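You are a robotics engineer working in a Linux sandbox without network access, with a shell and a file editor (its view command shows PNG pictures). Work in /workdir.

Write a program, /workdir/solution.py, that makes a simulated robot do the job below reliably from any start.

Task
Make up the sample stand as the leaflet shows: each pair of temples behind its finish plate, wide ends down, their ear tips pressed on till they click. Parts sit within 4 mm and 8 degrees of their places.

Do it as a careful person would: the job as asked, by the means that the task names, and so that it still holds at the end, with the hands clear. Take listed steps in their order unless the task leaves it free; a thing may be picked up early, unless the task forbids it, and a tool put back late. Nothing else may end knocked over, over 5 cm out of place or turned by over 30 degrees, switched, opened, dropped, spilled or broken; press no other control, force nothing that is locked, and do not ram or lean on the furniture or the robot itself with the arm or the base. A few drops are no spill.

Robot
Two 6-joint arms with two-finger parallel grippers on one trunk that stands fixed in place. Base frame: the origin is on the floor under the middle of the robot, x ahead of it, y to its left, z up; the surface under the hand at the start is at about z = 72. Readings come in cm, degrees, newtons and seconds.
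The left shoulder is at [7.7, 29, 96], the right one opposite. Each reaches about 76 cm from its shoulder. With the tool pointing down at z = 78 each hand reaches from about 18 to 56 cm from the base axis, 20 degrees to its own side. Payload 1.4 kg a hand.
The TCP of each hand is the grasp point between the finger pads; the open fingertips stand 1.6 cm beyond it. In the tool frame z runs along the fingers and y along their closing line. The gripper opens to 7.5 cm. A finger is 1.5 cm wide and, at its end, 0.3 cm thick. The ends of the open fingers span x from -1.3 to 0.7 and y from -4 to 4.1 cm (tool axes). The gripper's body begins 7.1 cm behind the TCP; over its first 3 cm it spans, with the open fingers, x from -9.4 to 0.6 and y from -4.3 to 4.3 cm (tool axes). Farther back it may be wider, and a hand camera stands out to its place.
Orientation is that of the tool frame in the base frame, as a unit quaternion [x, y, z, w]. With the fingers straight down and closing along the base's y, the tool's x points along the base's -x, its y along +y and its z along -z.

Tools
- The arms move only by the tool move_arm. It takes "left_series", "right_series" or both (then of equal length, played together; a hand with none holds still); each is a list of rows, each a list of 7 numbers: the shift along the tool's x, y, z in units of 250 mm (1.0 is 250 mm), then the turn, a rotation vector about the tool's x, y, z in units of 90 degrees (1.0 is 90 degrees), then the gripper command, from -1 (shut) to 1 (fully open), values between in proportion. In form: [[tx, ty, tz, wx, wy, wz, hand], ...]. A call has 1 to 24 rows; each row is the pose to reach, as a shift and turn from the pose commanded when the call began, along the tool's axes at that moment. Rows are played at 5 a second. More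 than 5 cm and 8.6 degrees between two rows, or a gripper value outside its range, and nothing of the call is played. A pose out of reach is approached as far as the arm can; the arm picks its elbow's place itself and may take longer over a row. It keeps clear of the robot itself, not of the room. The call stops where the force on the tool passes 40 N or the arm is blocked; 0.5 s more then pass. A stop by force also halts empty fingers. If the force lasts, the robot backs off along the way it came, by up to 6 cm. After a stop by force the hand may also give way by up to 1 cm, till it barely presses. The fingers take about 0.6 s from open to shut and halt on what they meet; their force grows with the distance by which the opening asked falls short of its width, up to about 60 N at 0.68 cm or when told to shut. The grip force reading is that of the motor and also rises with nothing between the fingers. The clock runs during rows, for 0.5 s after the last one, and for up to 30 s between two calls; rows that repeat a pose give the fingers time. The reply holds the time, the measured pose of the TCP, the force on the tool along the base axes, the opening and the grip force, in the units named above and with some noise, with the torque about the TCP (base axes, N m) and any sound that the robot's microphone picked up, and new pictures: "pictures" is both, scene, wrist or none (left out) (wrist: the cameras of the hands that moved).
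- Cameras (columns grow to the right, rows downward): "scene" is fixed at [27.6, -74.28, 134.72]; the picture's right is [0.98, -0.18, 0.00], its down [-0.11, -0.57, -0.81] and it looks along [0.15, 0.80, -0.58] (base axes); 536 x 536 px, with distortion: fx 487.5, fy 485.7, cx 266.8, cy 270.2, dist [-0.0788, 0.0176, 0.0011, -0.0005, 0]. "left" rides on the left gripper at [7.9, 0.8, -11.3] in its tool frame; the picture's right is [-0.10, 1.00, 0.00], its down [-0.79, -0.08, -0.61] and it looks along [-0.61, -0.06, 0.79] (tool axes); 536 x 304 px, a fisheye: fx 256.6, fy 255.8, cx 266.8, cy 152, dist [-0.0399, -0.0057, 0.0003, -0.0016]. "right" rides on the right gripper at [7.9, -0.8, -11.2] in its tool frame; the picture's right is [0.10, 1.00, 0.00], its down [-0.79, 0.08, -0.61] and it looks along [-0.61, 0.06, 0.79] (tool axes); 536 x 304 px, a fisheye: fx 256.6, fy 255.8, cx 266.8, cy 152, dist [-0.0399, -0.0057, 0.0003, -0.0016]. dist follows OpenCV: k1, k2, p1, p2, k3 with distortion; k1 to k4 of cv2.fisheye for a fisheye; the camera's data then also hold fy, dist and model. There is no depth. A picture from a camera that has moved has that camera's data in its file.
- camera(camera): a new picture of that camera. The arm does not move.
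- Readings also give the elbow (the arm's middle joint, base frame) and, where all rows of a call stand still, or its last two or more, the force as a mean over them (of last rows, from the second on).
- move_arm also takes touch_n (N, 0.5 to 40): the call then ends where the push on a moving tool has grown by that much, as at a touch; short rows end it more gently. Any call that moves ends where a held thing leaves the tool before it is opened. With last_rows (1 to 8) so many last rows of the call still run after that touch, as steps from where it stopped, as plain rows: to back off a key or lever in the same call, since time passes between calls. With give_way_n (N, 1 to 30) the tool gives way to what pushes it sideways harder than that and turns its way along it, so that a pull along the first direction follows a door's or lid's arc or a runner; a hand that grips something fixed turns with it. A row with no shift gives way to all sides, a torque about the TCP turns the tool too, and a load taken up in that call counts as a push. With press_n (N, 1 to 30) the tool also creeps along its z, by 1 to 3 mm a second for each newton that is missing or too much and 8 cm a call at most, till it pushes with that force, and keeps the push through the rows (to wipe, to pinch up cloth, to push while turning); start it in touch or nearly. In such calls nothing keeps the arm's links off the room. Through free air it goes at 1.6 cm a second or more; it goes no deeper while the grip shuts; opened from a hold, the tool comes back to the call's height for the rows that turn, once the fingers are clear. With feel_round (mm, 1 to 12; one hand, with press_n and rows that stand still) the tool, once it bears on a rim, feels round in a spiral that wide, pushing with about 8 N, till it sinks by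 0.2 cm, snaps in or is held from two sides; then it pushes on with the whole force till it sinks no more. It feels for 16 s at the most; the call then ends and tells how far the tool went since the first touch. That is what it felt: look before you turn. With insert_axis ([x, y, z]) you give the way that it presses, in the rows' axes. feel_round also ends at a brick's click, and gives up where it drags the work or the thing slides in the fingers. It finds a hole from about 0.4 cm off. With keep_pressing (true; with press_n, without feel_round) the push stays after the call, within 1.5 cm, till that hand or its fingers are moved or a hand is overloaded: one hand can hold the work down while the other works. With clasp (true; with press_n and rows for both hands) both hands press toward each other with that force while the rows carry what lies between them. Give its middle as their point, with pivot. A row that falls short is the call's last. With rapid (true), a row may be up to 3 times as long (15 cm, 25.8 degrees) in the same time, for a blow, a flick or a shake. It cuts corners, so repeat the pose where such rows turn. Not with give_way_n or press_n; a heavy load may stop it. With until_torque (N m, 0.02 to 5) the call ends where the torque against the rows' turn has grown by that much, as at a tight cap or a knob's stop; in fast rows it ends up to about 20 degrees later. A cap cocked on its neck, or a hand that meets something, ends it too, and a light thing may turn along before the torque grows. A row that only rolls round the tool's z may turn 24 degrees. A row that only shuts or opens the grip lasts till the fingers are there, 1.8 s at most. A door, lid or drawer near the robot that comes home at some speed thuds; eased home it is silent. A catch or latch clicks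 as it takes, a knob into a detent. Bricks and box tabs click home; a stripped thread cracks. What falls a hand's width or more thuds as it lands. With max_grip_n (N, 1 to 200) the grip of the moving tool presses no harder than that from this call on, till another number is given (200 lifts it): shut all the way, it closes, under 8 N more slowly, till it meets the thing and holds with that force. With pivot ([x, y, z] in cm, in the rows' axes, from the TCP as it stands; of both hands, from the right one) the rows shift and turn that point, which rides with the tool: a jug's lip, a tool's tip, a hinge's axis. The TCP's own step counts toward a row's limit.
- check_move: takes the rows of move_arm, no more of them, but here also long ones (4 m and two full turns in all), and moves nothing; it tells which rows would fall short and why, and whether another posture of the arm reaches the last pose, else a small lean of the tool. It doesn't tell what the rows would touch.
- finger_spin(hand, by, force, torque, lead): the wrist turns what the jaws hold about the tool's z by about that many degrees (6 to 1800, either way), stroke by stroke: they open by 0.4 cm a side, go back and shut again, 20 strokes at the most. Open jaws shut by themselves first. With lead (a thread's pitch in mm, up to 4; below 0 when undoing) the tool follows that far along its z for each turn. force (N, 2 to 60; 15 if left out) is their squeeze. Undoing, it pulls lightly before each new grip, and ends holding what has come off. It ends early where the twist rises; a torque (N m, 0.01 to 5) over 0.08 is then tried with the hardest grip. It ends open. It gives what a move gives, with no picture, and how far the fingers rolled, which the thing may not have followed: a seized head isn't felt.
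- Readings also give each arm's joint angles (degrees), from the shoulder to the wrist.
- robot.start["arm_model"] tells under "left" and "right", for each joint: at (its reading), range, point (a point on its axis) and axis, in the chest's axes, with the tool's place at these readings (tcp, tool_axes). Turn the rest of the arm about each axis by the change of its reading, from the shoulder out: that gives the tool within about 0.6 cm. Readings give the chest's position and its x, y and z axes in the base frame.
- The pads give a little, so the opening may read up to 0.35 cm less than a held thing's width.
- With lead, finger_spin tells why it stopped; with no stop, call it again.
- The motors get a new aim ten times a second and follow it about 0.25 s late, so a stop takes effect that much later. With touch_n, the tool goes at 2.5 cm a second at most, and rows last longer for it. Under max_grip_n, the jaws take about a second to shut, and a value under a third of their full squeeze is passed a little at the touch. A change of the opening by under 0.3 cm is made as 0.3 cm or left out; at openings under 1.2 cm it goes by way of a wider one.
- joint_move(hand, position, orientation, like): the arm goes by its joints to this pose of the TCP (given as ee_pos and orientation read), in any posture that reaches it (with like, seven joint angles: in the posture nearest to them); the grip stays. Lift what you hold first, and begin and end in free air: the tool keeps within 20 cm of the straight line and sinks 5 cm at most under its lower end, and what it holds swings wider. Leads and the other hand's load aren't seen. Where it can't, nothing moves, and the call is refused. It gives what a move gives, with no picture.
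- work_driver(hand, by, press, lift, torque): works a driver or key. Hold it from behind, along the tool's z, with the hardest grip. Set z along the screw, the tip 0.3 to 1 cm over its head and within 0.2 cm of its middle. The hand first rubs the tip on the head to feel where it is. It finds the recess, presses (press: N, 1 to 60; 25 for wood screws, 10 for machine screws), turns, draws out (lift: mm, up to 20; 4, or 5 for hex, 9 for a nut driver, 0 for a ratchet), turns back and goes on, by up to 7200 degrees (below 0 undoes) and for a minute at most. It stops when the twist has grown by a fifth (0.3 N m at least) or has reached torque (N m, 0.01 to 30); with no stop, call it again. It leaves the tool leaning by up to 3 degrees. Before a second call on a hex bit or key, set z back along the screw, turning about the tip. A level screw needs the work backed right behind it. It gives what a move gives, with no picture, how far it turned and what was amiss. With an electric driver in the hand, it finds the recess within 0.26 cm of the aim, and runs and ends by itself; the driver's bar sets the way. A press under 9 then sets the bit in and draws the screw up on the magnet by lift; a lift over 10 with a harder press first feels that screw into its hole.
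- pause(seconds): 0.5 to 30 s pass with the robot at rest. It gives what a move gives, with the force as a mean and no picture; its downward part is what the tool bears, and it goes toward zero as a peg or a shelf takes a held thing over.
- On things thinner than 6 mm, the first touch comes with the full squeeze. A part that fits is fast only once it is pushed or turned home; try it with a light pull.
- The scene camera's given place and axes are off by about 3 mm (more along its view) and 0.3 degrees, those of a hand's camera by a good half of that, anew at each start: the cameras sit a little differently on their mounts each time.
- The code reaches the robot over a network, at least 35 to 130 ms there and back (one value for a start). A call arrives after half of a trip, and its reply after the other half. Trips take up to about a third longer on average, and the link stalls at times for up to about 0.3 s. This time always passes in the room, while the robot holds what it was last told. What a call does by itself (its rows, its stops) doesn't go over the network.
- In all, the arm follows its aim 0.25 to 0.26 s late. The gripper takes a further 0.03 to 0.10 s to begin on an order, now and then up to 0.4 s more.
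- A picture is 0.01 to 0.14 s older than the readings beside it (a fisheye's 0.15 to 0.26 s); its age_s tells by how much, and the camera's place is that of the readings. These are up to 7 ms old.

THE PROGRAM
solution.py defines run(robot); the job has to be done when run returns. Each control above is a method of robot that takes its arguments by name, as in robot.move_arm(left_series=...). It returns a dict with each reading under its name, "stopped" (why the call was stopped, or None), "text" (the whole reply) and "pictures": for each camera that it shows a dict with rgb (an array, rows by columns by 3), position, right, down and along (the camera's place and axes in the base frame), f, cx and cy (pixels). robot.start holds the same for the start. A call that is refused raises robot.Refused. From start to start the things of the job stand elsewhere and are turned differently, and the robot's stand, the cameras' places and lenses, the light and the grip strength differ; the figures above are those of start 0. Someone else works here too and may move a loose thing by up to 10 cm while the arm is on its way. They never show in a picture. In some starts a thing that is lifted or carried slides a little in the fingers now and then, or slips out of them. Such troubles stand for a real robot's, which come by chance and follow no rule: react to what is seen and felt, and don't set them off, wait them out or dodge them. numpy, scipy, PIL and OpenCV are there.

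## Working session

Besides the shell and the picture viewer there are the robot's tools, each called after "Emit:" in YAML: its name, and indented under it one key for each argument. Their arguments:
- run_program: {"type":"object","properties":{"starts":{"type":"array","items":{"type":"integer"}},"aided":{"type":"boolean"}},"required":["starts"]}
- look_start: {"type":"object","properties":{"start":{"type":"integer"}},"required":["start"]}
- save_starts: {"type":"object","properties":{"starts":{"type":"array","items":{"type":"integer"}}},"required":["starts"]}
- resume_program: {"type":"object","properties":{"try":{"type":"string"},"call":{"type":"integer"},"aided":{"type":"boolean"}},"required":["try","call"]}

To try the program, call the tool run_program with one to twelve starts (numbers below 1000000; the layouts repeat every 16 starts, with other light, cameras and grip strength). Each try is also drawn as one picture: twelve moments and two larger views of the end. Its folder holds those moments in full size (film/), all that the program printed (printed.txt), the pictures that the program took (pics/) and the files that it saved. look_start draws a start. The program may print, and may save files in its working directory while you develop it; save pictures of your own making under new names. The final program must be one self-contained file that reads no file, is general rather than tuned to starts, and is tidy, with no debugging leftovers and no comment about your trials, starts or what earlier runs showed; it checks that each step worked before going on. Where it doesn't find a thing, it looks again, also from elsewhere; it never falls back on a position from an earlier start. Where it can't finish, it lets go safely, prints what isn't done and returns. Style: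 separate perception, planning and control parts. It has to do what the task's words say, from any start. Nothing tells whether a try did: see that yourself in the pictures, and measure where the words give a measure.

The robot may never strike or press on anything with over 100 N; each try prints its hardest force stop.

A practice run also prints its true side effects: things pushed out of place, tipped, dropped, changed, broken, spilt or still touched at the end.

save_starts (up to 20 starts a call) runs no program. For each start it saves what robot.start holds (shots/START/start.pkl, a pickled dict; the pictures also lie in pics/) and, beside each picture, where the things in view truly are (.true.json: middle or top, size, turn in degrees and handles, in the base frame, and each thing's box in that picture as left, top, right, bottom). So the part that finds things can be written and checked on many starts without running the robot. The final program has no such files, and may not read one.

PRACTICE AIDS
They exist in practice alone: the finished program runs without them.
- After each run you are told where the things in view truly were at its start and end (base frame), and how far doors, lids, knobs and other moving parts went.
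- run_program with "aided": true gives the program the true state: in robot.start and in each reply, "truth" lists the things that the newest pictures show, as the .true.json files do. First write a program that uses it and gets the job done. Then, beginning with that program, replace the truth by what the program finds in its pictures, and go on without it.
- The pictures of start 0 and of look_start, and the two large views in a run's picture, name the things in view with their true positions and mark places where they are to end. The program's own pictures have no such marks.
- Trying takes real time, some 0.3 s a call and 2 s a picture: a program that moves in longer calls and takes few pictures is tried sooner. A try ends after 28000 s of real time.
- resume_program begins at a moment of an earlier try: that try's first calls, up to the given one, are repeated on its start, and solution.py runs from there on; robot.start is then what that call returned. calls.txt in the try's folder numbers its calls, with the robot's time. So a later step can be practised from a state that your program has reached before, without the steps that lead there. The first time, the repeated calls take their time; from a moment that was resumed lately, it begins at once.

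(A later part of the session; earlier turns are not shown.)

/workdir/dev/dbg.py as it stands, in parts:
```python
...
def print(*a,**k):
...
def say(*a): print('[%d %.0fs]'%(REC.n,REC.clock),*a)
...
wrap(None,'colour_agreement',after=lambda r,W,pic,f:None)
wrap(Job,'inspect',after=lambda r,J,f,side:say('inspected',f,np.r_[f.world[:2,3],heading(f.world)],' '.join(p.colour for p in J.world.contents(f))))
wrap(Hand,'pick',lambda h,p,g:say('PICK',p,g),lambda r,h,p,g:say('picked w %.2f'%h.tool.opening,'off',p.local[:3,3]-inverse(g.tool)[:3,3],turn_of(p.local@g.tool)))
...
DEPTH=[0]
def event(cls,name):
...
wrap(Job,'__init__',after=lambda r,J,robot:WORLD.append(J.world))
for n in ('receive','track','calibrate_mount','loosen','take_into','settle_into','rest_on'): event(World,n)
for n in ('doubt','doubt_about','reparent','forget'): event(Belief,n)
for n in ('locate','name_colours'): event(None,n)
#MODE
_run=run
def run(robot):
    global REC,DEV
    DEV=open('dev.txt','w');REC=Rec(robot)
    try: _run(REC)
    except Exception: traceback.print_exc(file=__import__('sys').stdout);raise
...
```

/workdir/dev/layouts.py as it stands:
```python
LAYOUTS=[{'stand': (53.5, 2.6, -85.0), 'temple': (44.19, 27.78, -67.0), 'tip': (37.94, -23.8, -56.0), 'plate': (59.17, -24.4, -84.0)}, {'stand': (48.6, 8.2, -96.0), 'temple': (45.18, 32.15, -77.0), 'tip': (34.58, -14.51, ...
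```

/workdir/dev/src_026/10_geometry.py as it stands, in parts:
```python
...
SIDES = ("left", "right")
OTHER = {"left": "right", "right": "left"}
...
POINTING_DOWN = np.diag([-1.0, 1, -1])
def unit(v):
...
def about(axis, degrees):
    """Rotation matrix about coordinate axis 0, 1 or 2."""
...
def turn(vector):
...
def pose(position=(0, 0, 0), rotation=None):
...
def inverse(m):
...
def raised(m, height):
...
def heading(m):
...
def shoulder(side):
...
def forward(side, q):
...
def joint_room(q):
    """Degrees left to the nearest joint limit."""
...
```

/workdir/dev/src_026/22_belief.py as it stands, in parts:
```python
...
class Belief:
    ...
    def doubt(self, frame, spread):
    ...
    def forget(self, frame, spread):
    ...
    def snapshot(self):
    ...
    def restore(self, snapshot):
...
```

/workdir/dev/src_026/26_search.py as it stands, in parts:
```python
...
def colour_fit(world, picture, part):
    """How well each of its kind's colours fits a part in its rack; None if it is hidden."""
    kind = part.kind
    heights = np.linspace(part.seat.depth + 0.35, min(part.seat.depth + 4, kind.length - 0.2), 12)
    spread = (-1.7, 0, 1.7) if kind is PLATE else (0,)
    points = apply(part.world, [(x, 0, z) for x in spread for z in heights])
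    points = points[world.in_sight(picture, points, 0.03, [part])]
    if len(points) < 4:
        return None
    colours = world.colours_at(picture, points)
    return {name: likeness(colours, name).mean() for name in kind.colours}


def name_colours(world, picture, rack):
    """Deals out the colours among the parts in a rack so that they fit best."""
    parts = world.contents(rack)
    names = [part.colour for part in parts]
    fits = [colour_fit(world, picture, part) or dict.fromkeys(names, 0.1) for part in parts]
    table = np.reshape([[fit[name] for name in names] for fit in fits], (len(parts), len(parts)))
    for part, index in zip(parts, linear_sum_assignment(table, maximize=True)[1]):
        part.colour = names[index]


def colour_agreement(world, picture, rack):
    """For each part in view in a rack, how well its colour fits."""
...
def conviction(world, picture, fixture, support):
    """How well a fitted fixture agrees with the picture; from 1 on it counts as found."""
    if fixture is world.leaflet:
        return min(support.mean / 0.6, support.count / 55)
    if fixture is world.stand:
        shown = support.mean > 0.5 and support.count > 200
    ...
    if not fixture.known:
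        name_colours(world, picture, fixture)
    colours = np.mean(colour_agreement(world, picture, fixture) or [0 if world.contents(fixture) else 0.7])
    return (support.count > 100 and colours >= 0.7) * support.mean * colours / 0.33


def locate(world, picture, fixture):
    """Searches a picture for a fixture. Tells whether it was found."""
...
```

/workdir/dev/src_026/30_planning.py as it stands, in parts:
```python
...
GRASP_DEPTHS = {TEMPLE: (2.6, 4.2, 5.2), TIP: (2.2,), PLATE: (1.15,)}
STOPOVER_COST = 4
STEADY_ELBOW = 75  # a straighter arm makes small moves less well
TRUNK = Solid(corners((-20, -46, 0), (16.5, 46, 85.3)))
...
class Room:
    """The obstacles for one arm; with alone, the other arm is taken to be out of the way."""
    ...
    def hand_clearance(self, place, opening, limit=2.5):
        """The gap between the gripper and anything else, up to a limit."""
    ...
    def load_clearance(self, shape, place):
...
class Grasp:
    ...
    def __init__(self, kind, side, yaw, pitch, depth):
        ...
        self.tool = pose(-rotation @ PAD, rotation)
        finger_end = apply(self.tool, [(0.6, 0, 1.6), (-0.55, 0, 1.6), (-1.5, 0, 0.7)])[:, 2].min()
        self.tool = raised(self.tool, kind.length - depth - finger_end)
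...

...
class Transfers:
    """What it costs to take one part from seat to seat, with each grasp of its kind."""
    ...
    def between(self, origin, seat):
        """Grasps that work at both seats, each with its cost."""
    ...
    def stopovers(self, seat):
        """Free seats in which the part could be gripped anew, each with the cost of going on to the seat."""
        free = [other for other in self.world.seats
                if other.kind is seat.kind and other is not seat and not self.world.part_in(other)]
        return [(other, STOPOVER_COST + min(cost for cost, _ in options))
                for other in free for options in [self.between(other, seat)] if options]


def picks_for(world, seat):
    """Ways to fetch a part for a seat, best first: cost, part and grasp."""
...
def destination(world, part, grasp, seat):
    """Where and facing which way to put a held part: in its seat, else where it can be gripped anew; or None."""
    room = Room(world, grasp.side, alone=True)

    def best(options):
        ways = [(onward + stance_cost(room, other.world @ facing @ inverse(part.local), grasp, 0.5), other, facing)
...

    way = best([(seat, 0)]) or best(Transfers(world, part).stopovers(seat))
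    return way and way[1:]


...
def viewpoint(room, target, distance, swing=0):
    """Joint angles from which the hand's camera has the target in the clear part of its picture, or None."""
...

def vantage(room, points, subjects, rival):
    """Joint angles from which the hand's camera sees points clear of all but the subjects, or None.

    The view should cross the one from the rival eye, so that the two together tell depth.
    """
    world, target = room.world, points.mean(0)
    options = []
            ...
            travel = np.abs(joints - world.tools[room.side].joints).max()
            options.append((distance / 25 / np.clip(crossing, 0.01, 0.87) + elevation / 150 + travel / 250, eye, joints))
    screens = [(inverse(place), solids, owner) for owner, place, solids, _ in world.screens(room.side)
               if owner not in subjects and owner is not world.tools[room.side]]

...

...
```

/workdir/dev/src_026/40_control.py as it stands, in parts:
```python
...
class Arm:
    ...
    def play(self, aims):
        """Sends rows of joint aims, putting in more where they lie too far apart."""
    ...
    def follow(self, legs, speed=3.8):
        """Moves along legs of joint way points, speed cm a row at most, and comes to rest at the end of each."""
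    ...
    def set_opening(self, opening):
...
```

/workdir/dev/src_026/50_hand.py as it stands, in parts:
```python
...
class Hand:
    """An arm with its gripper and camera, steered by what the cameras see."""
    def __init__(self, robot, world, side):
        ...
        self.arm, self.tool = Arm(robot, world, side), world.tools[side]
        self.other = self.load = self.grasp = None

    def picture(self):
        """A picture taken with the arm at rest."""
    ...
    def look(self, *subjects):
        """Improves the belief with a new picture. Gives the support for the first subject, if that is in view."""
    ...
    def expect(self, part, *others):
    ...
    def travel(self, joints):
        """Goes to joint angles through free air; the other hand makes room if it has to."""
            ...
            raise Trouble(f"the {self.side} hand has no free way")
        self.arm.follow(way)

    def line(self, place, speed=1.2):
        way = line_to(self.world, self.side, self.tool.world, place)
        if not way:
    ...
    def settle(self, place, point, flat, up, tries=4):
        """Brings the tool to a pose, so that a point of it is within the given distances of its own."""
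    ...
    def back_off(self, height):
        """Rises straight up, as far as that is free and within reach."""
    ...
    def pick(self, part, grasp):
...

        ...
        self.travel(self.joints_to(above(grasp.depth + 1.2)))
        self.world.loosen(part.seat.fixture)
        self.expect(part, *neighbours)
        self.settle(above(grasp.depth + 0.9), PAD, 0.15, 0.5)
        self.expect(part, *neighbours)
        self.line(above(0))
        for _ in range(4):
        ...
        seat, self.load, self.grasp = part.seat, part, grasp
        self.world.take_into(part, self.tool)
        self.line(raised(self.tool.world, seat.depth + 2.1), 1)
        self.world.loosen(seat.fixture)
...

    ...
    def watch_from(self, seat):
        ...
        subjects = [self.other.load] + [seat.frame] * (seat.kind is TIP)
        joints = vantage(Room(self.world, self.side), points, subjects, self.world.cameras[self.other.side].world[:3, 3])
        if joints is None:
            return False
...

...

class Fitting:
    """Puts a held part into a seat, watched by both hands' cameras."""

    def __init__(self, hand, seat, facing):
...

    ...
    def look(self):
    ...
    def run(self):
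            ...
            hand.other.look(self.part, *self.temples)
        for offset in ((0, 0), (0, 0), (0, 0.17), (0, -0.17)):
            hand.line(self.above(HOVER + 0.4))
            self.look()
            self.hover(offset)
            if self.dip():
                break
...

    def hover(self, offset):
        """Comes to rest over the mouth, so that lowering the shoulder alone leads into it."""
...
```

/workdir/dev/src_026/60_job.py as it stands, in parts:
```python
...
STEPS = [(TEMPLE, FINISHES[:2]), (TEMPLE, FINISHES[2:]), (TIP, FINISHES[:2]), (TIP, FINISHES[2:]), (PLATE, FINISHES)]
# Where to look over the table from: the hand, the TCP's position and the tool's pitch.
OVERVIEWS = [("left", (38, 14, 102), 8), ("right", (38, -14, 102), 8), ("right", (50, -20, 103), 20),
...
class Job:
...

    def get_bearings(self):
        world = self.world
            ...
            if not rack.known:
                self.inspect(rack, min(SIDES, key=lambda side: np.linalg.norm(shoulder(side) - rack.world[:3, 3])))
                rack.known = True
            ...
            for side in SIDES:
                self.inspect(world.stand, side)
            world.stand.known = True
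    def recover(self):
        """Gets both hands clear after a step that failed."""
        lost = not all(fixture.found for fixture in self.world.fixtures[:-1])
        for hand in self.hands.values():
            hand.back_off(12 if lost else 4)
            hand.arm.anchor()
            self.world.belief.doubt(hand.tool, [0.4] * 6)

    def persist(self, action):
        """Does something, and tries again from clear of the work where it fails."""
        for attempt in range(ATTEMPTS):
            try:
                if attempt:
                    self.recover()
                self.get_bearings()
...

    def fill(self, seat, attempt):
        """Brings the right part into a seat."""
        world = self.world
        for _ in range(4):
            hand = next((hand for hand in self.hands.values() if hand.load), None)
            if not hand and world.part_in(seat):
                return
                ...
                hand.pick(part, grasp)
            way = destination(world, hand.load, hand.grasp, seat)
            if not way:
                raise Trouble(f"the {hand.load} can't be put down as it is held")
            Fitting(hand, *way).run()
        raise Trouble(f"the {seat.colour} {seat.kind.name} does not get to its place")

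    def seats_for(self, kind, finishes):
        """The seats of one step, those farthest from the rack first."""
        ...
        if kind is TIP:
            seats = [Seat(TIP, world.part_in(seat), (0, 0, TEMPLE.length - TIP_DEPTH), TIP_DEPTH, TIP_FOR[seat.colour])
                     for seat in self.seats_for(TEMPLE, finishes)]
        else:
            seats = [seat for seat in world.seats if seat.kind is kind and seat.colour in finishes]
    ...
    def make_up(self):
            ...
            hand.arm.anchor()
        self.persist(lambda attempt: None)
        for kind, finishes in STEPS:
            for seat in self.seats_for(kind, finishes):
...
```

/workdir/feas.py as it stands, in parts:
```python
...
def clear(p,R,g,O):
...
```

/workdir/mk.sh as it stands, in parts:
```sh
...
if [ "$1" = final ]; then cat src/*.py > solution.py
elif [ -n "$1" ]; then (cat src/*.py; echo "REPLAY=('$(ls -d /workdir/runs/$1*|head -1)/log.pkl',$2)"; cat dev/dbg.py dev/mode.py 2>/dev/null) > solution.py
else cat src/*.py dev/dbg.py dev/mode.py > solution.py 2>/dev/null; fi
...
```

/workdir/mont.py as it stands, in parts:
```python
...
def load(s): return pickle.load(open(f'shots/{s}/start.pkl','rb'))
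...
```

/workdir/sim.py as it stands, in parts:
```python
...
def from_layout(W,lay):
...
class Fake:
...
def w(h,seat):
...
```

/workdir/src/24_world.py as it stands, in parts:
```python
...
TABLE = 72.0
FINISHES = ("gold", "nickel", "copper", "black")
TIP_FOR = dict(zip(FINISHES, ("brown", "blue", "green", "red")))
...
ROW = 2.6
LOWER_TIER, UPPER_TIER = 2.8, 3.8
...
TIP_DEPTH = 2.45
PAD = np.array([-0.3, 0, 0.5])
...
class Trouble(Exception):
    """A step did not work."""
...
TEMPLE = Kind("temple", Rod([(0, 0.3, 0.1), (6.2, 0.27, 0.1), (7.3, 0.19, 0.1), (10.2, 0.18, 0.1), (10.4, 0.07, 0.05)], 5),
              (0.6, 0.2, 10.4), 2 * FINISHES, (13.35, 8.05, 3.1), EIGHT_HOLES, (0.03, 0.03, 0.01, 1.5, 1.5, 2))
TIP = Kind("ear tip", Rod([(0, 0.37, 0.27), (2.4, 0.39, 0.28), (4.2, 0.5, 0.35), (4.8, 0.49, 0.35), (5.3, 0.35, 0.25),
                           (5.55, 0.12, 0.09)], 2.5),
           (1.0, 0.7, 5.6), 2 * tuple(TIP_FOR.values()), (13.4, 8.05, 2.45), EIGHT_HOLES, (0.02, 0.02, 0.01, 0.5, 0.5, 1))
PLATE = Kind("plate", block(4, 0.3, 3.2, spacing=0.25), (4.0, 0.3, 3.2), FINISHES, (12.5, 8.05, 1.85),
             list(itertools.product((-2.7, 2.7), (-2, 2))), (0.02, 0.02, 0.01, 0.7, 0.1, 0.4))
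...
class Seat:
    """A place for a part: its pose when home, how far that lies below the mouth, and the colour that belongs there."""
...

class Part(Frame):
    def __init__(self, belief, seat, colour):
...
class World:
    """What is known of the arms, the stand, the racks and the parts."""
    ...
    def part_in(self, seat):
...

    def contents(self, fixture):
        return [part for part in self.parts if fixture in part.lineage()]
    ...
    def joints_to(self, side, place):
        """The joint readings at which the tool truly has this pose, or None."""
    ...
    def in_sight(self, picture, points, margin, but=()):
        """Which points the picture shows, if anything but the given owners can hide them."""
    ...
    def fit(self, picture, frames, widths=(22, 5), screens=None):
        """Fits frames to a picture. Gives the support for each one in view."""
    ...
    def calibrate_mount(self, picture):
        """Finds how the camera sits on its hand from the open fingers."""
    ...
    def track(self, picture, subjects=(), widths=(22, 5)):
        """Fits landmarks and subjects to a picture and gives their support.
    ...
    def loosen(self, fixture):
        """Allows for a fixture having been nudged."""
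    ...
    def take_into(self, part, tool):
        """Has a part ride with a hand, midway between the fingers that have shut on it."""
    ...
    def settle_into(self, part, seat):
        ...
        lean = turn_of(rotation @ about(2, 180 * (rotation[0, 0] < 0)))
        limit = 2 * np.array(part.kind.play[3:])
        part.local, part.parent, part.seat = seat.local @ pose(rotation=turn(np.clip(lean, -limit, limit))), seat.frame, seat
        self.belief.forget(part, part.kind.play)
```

```bash
cd /workdir; cat sim.py; cat dev/e3.py | head -30; grep -n "turn\|stand" dev/e4.py dev/e5.py | head -30
```

```text
"""kinematic dry run with perfect perception: python sim.py layout..."""
import os;os.environ['OMP_NUM_THREADS']='1';os.environ['OPENBLAS_NUM_THREADS']='1'
import glob,sys,pickle,time
for _f in sorted(glob.glob('/workdir/src/*.py'))+['/workdir/dev/layouts.py']: exec(compile(open(_f).read(),_f,'exec'))
np.set_printoptions(precision=2,suppress=True,linewidth=200)
TEM=[('gold',-1.6,2),('gold',1.6,-2),('nickel',-4.8,-2),('nickel',4.8,2),('copper',4.8,-2),('copper',-4.8,2),('black',1.6,2),('black',-1.6,-2)]
TIPS=[('brown',-1.6,-2),('brown',1.6,2),('blue',-4.8,2),('blue',4.8,-2),('green',-4.8,-2),('green',-1.6,2),('red',1.6,-2),('red',4.8,2)]
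PLA=[('gold',-2.7,2),('nickel',-2.7,-2),('copper',2.7,2),('black',2.7,-2)]
def from_layout(W,lay):
    P=lambda k:pose((*lay[k][:2],72),about(2,lay[k][2]))
    for f,k,tab in((W.stand,'stand',0),(W.racks[TEMPLE],'temple',TEM),(W.racks[TIP],'tip',TIPS),(W.racks[PLATE],'plate',PLA)):
        f.local=P(k);f.found=f.known=True
        for p in W.contents(f): p.colour=[n for n,x,y in tab if abs(x-p.local[0,3])+abs(y-p.local[1,3])<.1][0]
    W.leaflet.found=True;W.leaflet.local=pose((max(lay['stand'][0]+14.5,lay['plate'][0]+8),lay['stand'][1]-3,72),about(2,-84))
    if lay['stand'][2]>0: W.leaflet.local[0,3]=max(lay['stand'][0]+21,65)
class Fake:
    class Refused(Exception): pass
    def __init__(s):
        s.q={h:np.array([10,15,85,80,90,10.]) for h in SIDES};s.cmd={h:forward(h,s.q[h]) for h in s.q};s.w={h:7.5 for h in s.q};s.t=0;s.start=s.reply()
    def reply(s):
        r=dict(stopped=None,text='',pictures={},clock=s.t)
        for h,q in s.q.items():
            T=forward(h,q);r[h+'_ee_pos']=T[:3,3].tolist();r[h+'_orientation']=Rotation.from_matrix(T[:3,:3]).as_quat().tolist();r[h+'_joint angles']=np.insert(q,2,0).tolist()
            r[h+'_grip_width']=max(s.w[h],.3)
        return r
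    def move_arm(s,**kw):
        for h in s.q:
            rows=kw.get(h+'_series')
            if not rows: continue
            assert len(rows)<=24;base=s.cmd[h]
            for r in rows:
                T=base@pose(np.array(r[:3])*25,turn(np.array(r[3:6])*90));d=inverse(s.cmd[h])@T
                assert np.linalg.norm(d[:3,3])<=5 and np.linalg.norm(turn_of(d))<=8.6 and -1<=r[6]<=1
                s.cmd[h]=T;a=joints_for(h,T);s.w[h]=(r[6]+1)*3.75;s.t+=.2
                if a is None: print('short');continue
                s.q[h]=a+SAG
        s.t+=.5;return s.reply()
    def joint_move(s,hand,position,orientation,like=None):
        s.cmd[hand]=pose(position,Rotation.from_quat(orientation).as_matrix());return s.reply()
Hand.look=lambda s,*a:None;LAG=LAG*1e-3;LAG_PER_LEVER*=0;LARGEST_PULSE*=0;Hand.grips=lambda s,g:True;Fitting.press_on=lambda s,*a:None;Job.get_bearings=lambda s:None
_pf=picks_for;OUT=[]
def picks_for(W,seat):
    r=_pf(W,seat)
    if r: OUT.append('%s%s%d/%d/%d:%.1f'%(r[0][1].colour[:2],r[0][2].side[0].upper(),r[0][2].yaw,r[0][2].pitch,r[0][2].depth,r[0][0]))
    return r
_d=Fitting.dip
def d(f):
    OUT[-1]+='|%d'%f.arm.joints[2];_d(f);return True
Fitting.dip=d
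_w=Hand.watch_from
def w(h,seat):
    r=_w(h,seat)
    if not r: OUT[-1]+='!V'
    return r
Hand.watch_from=w
if __name__=='__main__':
  ATTEMPTS=2
  for i in map(int,sys.argv[1:]):
    R=Fake();J=Job(R);from_layout(J.world,LAYOUTS[i]);t=time.time();OUT.clear()
    try: J.make_up();J.withdraw()
    except Trouble as e: print('FAIL',e)
    print(i,'cpu %.0f sim %.0f'%(time.time()-t,R.t),' '.join(OUT),flush=True)
def run(robot):
    A=Arm(robot,'left');side='left'
    rng=np.random.default_rng(0)
    def play(Q,tag,**kw):
        rows=[]
        for q in Q:
            p,R=fk(side,q);rows.append([float(x) for x in np.r_[A.cR.T@(p-A.cp)/25,Rot.from_matrix(A.cR.T@R).as_rotvec(degrees=True)/90,1]])
        r=robot.move_arm(left_series=rows,**kw);A.cp,A.cR=p,R;A.take(r)
        LOG.append(dict(tag=tag,side=side,cp=A.cp.copy(),cR=A.cR.copy(),r=r,Q=np.array(Q)))
    try:
        A.go([40,25,98],toolR(0,20))
        q0=ik(side,np.array([52,12,82.]),toolR(-6,25))
        A.go(*fk(side,q0),hold=3)
        dead=np.array([.5,1.3,1.1,1.2,.7,.7]);sg=np.array([1,1,-1,1,1,1])*np.array([1,.8,1,.8,1,1])
        for i in range(10):
            q=q0+rng.uniform(-.5,.5,6)
            play([q+dead*sg*a*(-1)**k for k,a in enumerate([1.5,2.5,2.5,2.5,2.3,2.1,1.9,1.7,1.5,1.3])]+[q],'dith')
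        for i in range(10):
            q=q0+rng.uniform(-.5,.5,6)
            play([q+dead*sg*a*(-1)**(k//2) for k,a in enumerate([2,2,2,2,1.7,1.7,1.4,1.4,1.2,1.2,1,1])]+[q],'dith2')
        for j in (0,1,2,3):
          for amp in (1.3,1.7,2.1,2.6):
            for sg in (1,1,1,-1,-1,-1):
                q=q6(A.r,side);d=np.zeros(6);d[j]=sg*amp*dead[j]
                play([q,q+d,q],f'pulse{j}')
    finally: save()
dev/e4.py:14:        look(L,mean('stand'),'stand',36);look(L,mean('stand'),'stand',28,p0=12)
dev/e4.py:16:        look(R,mean('stand'),'stand',32)
dev/e5.py:7:        st=find(robot.start,'stand')[0];c=np.array(st['centre']);Rs=rz(st['yaw'])
dev/e5.py:13:        L.go(p+[0,0,5],hold=3,tag='above',pictures='both');print(find(L.r,'stand'))
dev/e5.py:14:        st=find(L.r,'stand')[0];c=np.array(st['centre']);Rs=rz(st['yaw']);p=c+Rs@[-8,2.6,0];p[2]=72+4.5
dev/e5.py:15:        L.go(p+[0,0,2],toolR(st['yaw'],10),hold=3,tag='above',pictures='both');print(find(L.r,'stand'))
dev/e5.py:16:        L.go(p+[0,0,0],hold=3,step=1,tag='down',pictures='both');print(find(L.r,'stand'))
dev/e5.py:17:        L.go(L.cp,g=-1,hold=5,tag='shut',pictures='both');print(find(L.r,'stand'))
dev/e5.py:18:        L.go(L.cp+[-6,0,0],step=1,hold=3,tag='drag',pictures='both');print(find(L.r,'stand'))
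dev/e5.py:19:        L.go(L.cp+[-10,-3,0],rz(55)@L.cR,step=1,ang=3,hold=3,tag='turn',pictures='both');print(find(L.r,'stand'))
dev/e5.py:20:        L.go(L.cp,g=1,hold=4);L.go(L.cp+[0,0,12],hold=2,pictures='both');print(find(L.r,'stand'))
```

```bash
cd /workdir; python - <<'E'
def sub(p,pairs):
    s=open(p).read()
    for a,b in pairs:
        assert s.count(a)==1,(p,s.count(a),a)
        s=s.replace(a,b)
    open(p,'w').write(s)
sub('src/24_world.py',[
('''class Part(Frame):''','''def tip_seat(temple):
    return Seat(TIP, temple, (0, 0, TEMPLE.length - TIP_DEPTH), TIP_DEPTH, TIP_FOR[temple.colour])


class Part(Frame):'''),
('''    def contents(self, fixture):''','''    def free_seats(self, kind):
        return [seat for seat in self.seats if seat.kind is kind and not self.part_in(seat)]

    def contents(self, fixture):'''),
('''        limit = 2 * np.array(part.kind.play[3:])
        part.local, part.parent, part.seat = seat.local @ pose(rotation=turn(np.clip(lean, -limit, limit))), seat.frame, seat
        self.belief.forget(part, part.kind.play)''','''        limit = 2 * np.array(part.kind.play[3:])
        self.stand_in(part, seat, np.clip(lean, -limit, limit))

    def stand_in(self, part, seat, lean=(0, 0, 0)):
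        """Takes a part to stand in a seat, with all the play that it has there."""
        part.local, part.parent, part.seat = seat.local @ pose(rotation=turn(lean)), seat.frame, seat
        self.belief.forget(part, part.kind.play)'''),
])
sub('src/26_search.py',[
('''    points = points[world.in_sight(picture, points, 0.03, [part])]
    if len(points) < 4:''','''    points = points[world.in_sight(picture, points, 0.12, [part, part.parent])]
    if len(points) < 4:'''),
('''    """Deals out the colours among the parts in a rack so that they fit best."""''',
 '''    """Deals out the colours among the parts in a rack so that they fit best. Tells whether that left no doubt."""'''),
('''        part.colour = names[index]
''','''        part.colour = names[index]
    doubtful = [fit[part.colour] < max(0.35, *fit.values()) for part, fit in zip(parts, fits)]
    return sum(doubtful) <= 1
'''),
("colours >= 0.7)","colours >= 0.6)"),
])
sub('src/30_planning.py',[
('''        free = [other for other in self.world.seats
                if other.kind is seat.kind and other is not seat and not self.world.part_in(other)]
        return [(other, STOPOVER_COST + min(cost for cost, _ in options))
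                for other in free for options in [self.between(other, seat)] if options]
''','''        return [(other, STOPOVER_COST + min(cost for cost, _ in options)) for other in self.world.free_seats(seat.kind)
                if other is not seat for options in [self.between(other, seat)] if options]
'''),
('''    """Where and facing which way to put a held part: in its seat, else where it can be gripped anew; or None."""''',
'''    """Where and facing which way to put a held part: in its seat, else where it can be gripped anew; or None.

    With no seat given, any free one will do, best in the rack.
    """'''),
('''    way = best([(seat, 0)]) or best(Transfers(world, part).stopovers(seat))
    return way and way[1:]
''','''    if seat:
        way = best([(seat, 0)]) or best(Transfers(world, part).stopovers(seat))
    else:
        way = best([(other, STOPOVER_COST * (other.fixture is world.stand)) for other in world.free_seats(part.kind)])
    return way and way[1:]


def plates_reachable(world):
    """Whether each plate could be brought to its slot once all the temples and ear tips stand behind it."""
    before = world.belief.snapshot()
    for finish in FINISHES:
        seats, temples, tips = ([thing for thing in things if thing.kind is kind and thing.colour == colour]
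                                for things, kind, colour in ((world.seats, TEMPLE, finish), (world.parts, TEMPLE, finish),
                                                             (world.parts, TIP, TIP_FOR[finish])))
        for seat, temple, tip in zip(seats, temples, tips):
            world.stand_in(temple, seat)
            world.stand_in(tip, tip_seat(temple))
    reachable = all(picks_for(world, seat) for seat in world.free_seats(PLATE) if seat.colour)
    world.belief.restore(before)
    return reachable


def stand_grip(world, path):
    """The hand, and its pose on the upper tier, that can best slide the empty stand through poses; or None."""
    options = []
    for side, yaw, pitch, x in itertools.product(SIDES, (0, 180), (0, 12, 24), (0, -4, 4)):
        rotation = about(2, yaw) @ about(1, -pitch) @ POINTING_DOWN
        grip = pose((x, ROW, LOWER_TIER + 0.2) - rotation @ FINGER_END, rotation)
        places = [place @ grip for place in path] + [raised(place @ grip, 4) for place in (path[0], path[-1])]
        spare = min(joint_room(world.joints_to(side, place)) for place in places)
        room = Room(world, side, [world.stand], alone=True)
        if spare > 5 and all(room.hand_clearance(place, 7.5) > 1 for place in places):
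            options.append((min(spare, 20) - pitch / 6 - abs(x), side, grip))
    return max(options, key=lambda option: option[0])[1:] if options else None


def stand_turn(world):
    """How to turn the stand on the spot till its front is within reach: the hand, its grip and the poses; or None."""
    stand = world.stand
    room = Room(world, "left", [stand], alone=True)
    room.floor = 0
    start, facing = stand.local, np.degrees(np.arctan2(-stand.local[0, 3], stand.local[1, 3]))
    wanted = (facing - heading(start) + 180) % 360 - 180
    for angle in sorted(range(-210, 211, 15), key=lambda angle: abs(angle - wanted))[:12]:
        path = [start @ pose(rotation=about(2, step)) for step in np.linspace(0, angle, 2 + abs(angle) // 6)]
        way = min(room.load_clearance(stand.shape, place) for place in path[1:]) > 0.8 and stand_grip(world, path)
        stand.local = path[-1]
        helps = way and plates_reachable(world)
        stand.local = start
        if helps:
            return *way, path
    return None
'''),
('def vantage(room, points, subjects, rival):','def vantage(room, points, subjects, rival, shunned):'),
('''    The view should cross the one from the rival eye, so that the two together tell depth.
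''','''    The view should cross the one from the rival eye, so that the two together tell depth,
    and keep away from the shunned eyes.
'''),
('''            options.append((distance / 25 / np.clip(crossing, 0.01, 0.87) + elevation / 150 + travel / 250, eye, joints))
''','''            cost = distance / 25 / np.clip(crossing, 0.01, 0.87) + elevation / 150 + travel / 250
            cost += sum(np.exp(-(np.linalg.norm(unit(target - other) - sight) / 0.2) ** 2) for other in shunned)
            options.append((cost, eye, joints))
'''),
('''STOPOVER_COST = 4
''','''FINGER_END = np.array([-0.55, 0, 1.6])
STOPOVER_COST = 4
'''),
("[(0.6, 0, 1.6), (-0.55, 0, 1.6), (-1.5, 0, 0.7)]","[(0.6, 0, 1.6), FINGER_END, (-1.5, 0, 0.7)]"),
])
sub('src/50_hand.py',[
('''        self.other = self.load = self.grasp = None
''','''        self.other = self.load = self.grasp = None
        self.vantages = []  # from where it has watched the other hand's present load
'''),
('''        self.world.loosen(part.seat.fixture)
        self.expect(part, *neighbours)
''','''        self.world.loosen(part.seat.fixture)
        for other in (part, *neighbours):
            self.world.stand_in(other, other.seat)
        self.expect(part, *neighbours)
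'''),
('''        self.world.take_into(part, self.tool)
''','''        self.other.vantages.clear()
        self.world.take_into(part, self.tool)
'''),
('''        joints = vantage(Room(self.world, self.side), points, subjects, self.world.cameras[self.other.side].world[:3, 3])
''','''        rival = self.world.cameras[self.other.side].world[:3, 3]
        joints = vantage(Room(self.world, self.side), points, subjects, rival, self.vantages)
'''),
('''            self.arm.follow(way)
        return bool(way)
''','''            self.arm.follow(way)
            self.vantages.append(self.world.cameras[self.side].world[:3, 3])
        return bool(way)
'''),
('''

class Fitting:''','''
    def slide_stand(self, grip, path):
        """Takes the empty stand by its upper tier and slides it through poses."""
        stand = self.world.stand
        self.arm.set_opening(7.5)
        self.travel(self.joints_to(raised(stand.world @ grip, 4)))
        self.look(stand)
        self.line(raised(stand.world @ grip, 1.5))
        self.look(stand)
        self.line(stand.world @ grip, 0.7)
        self.settle(stand.world @ grip, PAD, 0.3, 0.15)
        try:
            self.arm.set_opening(0)
            if abs(self.tool.opening - 2 * ROW) > 0.5:
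                raise Trouble("the fingers missed the stand")
            self.arm.follow([[self.joints_to(place @ grip) for place in path[1:]]], 1.5)
        finally:
            self.arm.set_opening(7.5)
            stand.found = stand.known = False
        self.back_off(16)


class Fitting:'''),
('''        for offset in ((0, 0), (0, 0), (0, 0.17), (0, -0.17)):
''','''        for scatter in (0, 0.04, 0.1):
'''),
('''            self.hover(offset)
''','''            self.hover(self.world.belief.random.normal(0, scatter, 2))
'''),
])
s=open('src/60_job.py').read()
a=s.index('# Where to look over');b=s.index('    def get_bearings')
s=s[:a]+'''# Points of the table to look at in turn, each with the hand of its side.
OVERVIEWS = [(50, 8), (50, -6), (46, 28), (46, -22), (62, 2), (60, -22), (34, -18), (58, 30), (36, 22), (62, -4), (40, 2)]
ATTEMPTS = 9


class Job:
    def __init__(self, robot):
        self.robot, self.world = robot, World()
        self.hands = {side: Hand(robot, self.world, side) for side in SIDES}
        for side, hand in self.hands.items():
            hand.other = self.hands[OTHER[side]]
        self.calibrated = set()
        self.seen_by = {fixture: set() for fixture in self.world.fixtures}
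        self.random = np.random.default_rng(0)

    @property
    def linked(self):
        """Whether both hands have seen the same thing, so that each knows where the other's finds lie."""
        return any(len(self.seen_by[fixture]) == 2 for fixture in self.world.fixtures[:-1])

    @property
    def laden(self):
        return next((hand for hand in self.hands.values() if hand.load), None)

    def view(self, side, target, distance, swing=0):
        """A picture of a point from above; None if the hand can't get there."""
        hand = self.hands[side]
        joints = viewpoint(Room(self.world, side, alone=True), target, distance, swing)
        if joints is None:
            return None
        if not hand.load and hand.arm.opening < 7.5:
            hand.arm.set_opening(7.5)
        hand.travel(joints)
        picture = hand.picture()
        if side not in self.calibrated:
            self.world.calibrate_mount(picture)
            self.calibrated.add(side)
        if self.linked:
            self.world.track(picture, widths=(22, 8, 3))
        return picture

    def survey(self):
        """Finds the stand, the racks and the leaflet, from ever other places."""
        world = self.world
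        for lap, (x, y) in itertools.product(range(3), OVERVIEWS):
            if self.linked and all(fixture.found for fixture in world.fixtures[:-1 if lap else None]):
                return
            side, linked = "left" if y > 0 else "right", self.linked
            aside = self.random.uniform(-4, 4, 2) * lap
            picture = self.view(side, np.r_[aside + (x, y), TABLE], 40 - 2 * lap, self.random.uniform(-15, 15) * lap)
            for fixture in world.fixtures if picture else ():
                if not (fixture.found and linked) and locate(world, picture, fixture):
                    self.seen_by[fixture].add(side)
        raise Trouble("not found: " + ", ".join(str(fixture) for fixture in world.fixtures if not fixture.found))

    def inspect(self, rack):
        """Looks at a rack from close by, till its parts' colours are clear."""
        side = min(SIDES, key=lambda side: np.linalg.norm(shoulder(side) - rack.world[:3, 3]))
        for farther, swing in itertools.product((0, 5), (0, 25, -25)):
            picture = self.view(side, rack.world[:3, 3] + 3 * Z, 20 + 0.8 * rack.kind.length + farther, swing)
            if picture and name_colours(self.world, picture, rack):
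                return
        rack.found = False
        raise Trouble(f"the parts in the {rack} can't be made out")

'''+s[b:]
open('src/60_job.py','w').write(s)
sub('src/60_job.py',[
("self.inspect(rack, min(SIDES, key=lambda side: np.linalg.norm(shoulder(side) - rack.world[:3, 3])))","self.inspect(rack)"),
("self.inspect(world.stand, side)","self.view(side, world.stand.world[:3, 3] + 3 * Z, 25)"),
('''        """Gets both hands clear after a step that failed."""
        lost = not all(fixture.found for fixture in self.world.fixtures[:-1])
''','''        """Gets both hands clear after a step that failed, and drops what may have been learnt wrongly."""
        world = self.world
        lost = not all(fixture.found for fixture in world.fixtures[:-1])
'''),
('''            self.world.belief.doubt(hand.tool, [0.4] * 6)
''','''            world.belief.doubt(hand.tool, [0.4] * 6)
            if hand.load:
                hand.load.local = inverse(hand.grasp.tool)
                world.belief.forget(hand.load, [0.06] * 3 + [0.7] * 3)
        for part in world.parts:
            if part.seat:
                world.stand_in(part, part.seat)
'''),
('''    def fill(self, seat, attempt):
        """Brings the right part into a seat."""
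        world = self.world
        for _ in range(4):
            hand = next((hand for hand in self.hands.values() if hand.load), None)
''','''    def face_stand(self, attempt):
        """Turns the empty stand on the spot, if its front could not be reached later on."""
        for _ in range(3):
            way = not plates_reachable(self.world) and stand_turn(self.world)
            if not way:
                return
            self.hands[way[0]].slide_stand(*way[1:])
            self.get_bearings()

    def put_down(self, hand, seat):
        """Puts a held part into its seat, or on its way there; with no seat, into any free one."""
        way = destination(self.world, hand.load, hand.grasp, seat)
        if not way:
            raise Trouble(f"the {hand.load} can't be put down as it is held")
        Fitting(hand, *way).run()

    def fill(self, seat, attempt):
        """Brings the right part into a seat. A part that keeps failing to go in is gripped anew."""
        world = self.world
        if self.laden and attempt % 4 == 3:
            self.put_down(self.laden, None)
        for _ in range(4):
            hand = self.laden
'''),
('''            way = destination(world, hand.load, hand.grasp, seat)
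            if not way:
                raise Trouble(f"the {hand.load} can't be put down as it is held")
            Fitting(hand, *way).run()
''','''            self.put_down(hand, seat)
'''),
('''            seats = [Seat(TIP, world.part_in(seat), (0, 0, TEMPLE.length - TIP_DEPTH), TIP_DEPTH, TIP_FOR[seat.colour])
                     for seat in self.seats_for(TEMPLE, finishes)]
''','''            seats = [tip_seat(world.part_in(seat)) for seat in self.seats_for(TEMPLE, finishes)]
'''),
("        self.persist(lambda attempt: None)\n","        self.persist(self.face_stand)\n"),
])
sub('dev/dbg.py',[
("lambda r,J,f,side:say('inspected'","lambda r,J,f:say('inspected'"),
("'settle_into','rest_on')","'settle_into','rest_on','stand_in')"),
("for n in ('locate','name_colours'): event(None,n)","for n in ('locate','name_colours'): event(None,n)\n_pr=plates_reachable\ndef plates_reachable(W):\n    DEPTH[0]+=1\n    r=_pr(W);DEPTH[0]-=1;say('plates reachable',r,round(heading(W.stand.world)));return r\nwrap(None,'name_colours',after=lambda r,W,pic,f:DEPTH[0]==1 and False)\nwrap(Hand,'slide_stand',lambda h,g,p:say('SLIDE STAND',h.side,g[:3,3],heading(p[0]),heading(p[-1])))"),
])
E
sed -i "/DEPTH\[0\]==1 and False/d" dev/dbg.py
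sed -i 's/Job.get_bearings=lambda s:None/Job.get_bearings=lambda s:None\ndef _sl(h,g,p):\n    print("turn",h.side,g[:3,3],heading(p[0]),heading(p[-1]));h.world.stand.local=p[-1]\nHand.slide_stand=_sl/' sim.py
cat > t34.py <<'E'
from sim import *
W=World()
for x,y in OVERVIEWS:
    side='left' if y>0 else 'right';q=viewpoint(Room(W,side,alone=True),np.array([x,y,72.]),40)
    print((x,y),q if q is None else (q.round(),forward(side,q)[:3,3].round()))
for i in range(16):
    R=Fake();J=Job(R);from_layout(J.world,LAYOUTS[i]);W=J.world;t=time.time();r=plates_reachable(W);w=not r and stand_turn(W)
    v=[sum(viewpoint(Room(W,min(SIDES,key=lambda side: np.linalg.norm(shoulder(side) - k.world[:3, 3])),alone=True),k.world[:3,3]+3*Z,20+.8*k.kind.length+f,s) is not None for f in (0,5) for s in (0,25,-25)) for k in W.racks.values()]
    print(i,r,w and (w[0],w[1][:3,3],heading(w[2][-1])),v,'%.0fs'%(time.time()-t))
E
python t34.py
```

```text
(50, 8) (array([28., 37., 58., 82., 90.,  1.]), array([41., 12., 97.]))
(50, -6) (array([30., 32., 67., 75., 90.,  1.]), array([ 40., -11.,  96.]))
(46, 28) (array([ 4., 20., 83., 77., 90.,  1.]), array([38., 28., 97.]))
(46, -22) (array([13., 21., 81., 78., 90.,  1.]), array([ 38., -23.,  97.]))
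(62, 2) (array([27., 47., 47., 72., 90.,  1.]), array([49.,  8., 94.]))
(60, -22) (array([ 9., 37., 60., 74., 90.,  1.]), array([ 48., -23.,  96.]))
(34, -18) (array([ 25.,  -2., 108.,  74.,  90.,   2.]), array([ 26., -21.,  97.]))
(58, 30) (array([ 1., 37., 58., 78., 90.,  1.]), array([47., 29., 96.]))
(36, 22) (array([ 17.,  -0., 106.,  74.,  90.,   2.]), array([28., 23., 97.]))
(62, -4) (array([26., 43., 52., 69., 90.,  1.]), array([48., -9., 94.]))
(40, 2) (array([41., 29., 69., 82., 90.,  1.]), array([33.,  7., 97.]))
0 True False [6, 6, 6] 2s
1 True False [6, 6, 6] 6s
2 True False [6, 6, 6] 3s
3 True False [6, 6, 6] 2s
4 True False [6, 6, 6] 1s
5 True False [6, 6, 6] 2s
6 True False [6, 6, 6] 3s
7 True False [6, 6, 6] 1s
8 True False [6, 6, 6] 1s
9 False ('left', array([-0.87,  2.6 ,  4.45]), np.float64(-83.0)) [6, 6, 6] 4s
10 True False [6, 6, 6] 2s
11 True False [6, 6, 6] 4s
12 True False [6, 6, 6] 2s
13 True False [6, 6, 6] 3s
14 True False [6, 6, 6] 3s
15 True False [6, 6, 6] 2s
```

```bash
cd /workdir && ls && cat mk.sh && cat dev/mode.py && wc -l src/*.py dev/dbg.py
```

```text
__pycache__
an3.py
cam0.py
cl.py
dev
dq.pkl
fake.py
feas.py
fit1.py
fit2.py
kin0.py
lay.py
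ld.py
lib.py
mk.sh
mont.py
off.py
ov.py
pics
runs
shots
sim.py
solution.py
src
start0
t1.py
t10.py
t11.py
t12.py
t13.py
t14.py
t15.py
t16.py
t17.py
t18.py
t19.py
t2.py
t20.py
t21.py
t22.py
t23.py
t24.py
t25.py
t26.py
t27.py
t28.py
t29.py
t3.py
t30.py
t31.py
t32.py
t33.py
t34.py
t4.py
t5.py
t6.py
t7.py
t8.py
t9.py
tr.py
trk0.py
v
#!/bin/bash
# ./mk.sh [final | RUN N]; dev/mode.py (if present) is appended to dev builds
cd /workdir
if [ "$1" = final ]; then cat src/*.py > solution.py
elif [ -n "$1" ]; then (cat src/*.py; echo "REPLAY=('$(ls -d /workdir/runs/$1*|head -1)/log.pkl',$2)"; cat dev/dbg.py dev/mode.py 2>/dev/null) > solution.py
else cat src/*.py dev/dbg.py dev/mode.py > solution.py 2>/dev/null; fi
python -m py_compile solution.py
ATTEMPTS=4
def make_up(self):
    for hand in self.hands.values(): hand.arm.anchor()
    self.persist(lambda attempt: None);fails=0
    for kind, finishes in STEPS:
        for seat in self.seats_for(kind, finishes):
            try: self.persist(functools.partial(self.fill, seat))
            except Trouble as t:
                print('Not done:',seat.colour,seat.kind.name,t);fails+=1
                if fails>1 or kind is TEMPLE or any(h.load for h in self.hands.values()): raise
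Job.make_up=make_up
wrap(Hand,'check_grip',lambda h:h.grips(h.grasp) or say('DROP',h.load,h.tool.opening,[t for t in REC.last.get('truth',[]) if t['tilt']>10]))
wrap(Fitting,'hover',after=lambda r,f,o:print('   q',f.arm.joints.round()))
   154 src/10_geometry.py
   284 src/20_vision.py
   167 src/22_belief.py
   277 src/24_world.py
   195 src/26_search.py
   315 src/30_planning.py
   162 src/40_control.py
   296 src/50_hand.py
   177 src/60_job.py
   119 dev/dbg.py
  2146 total
```

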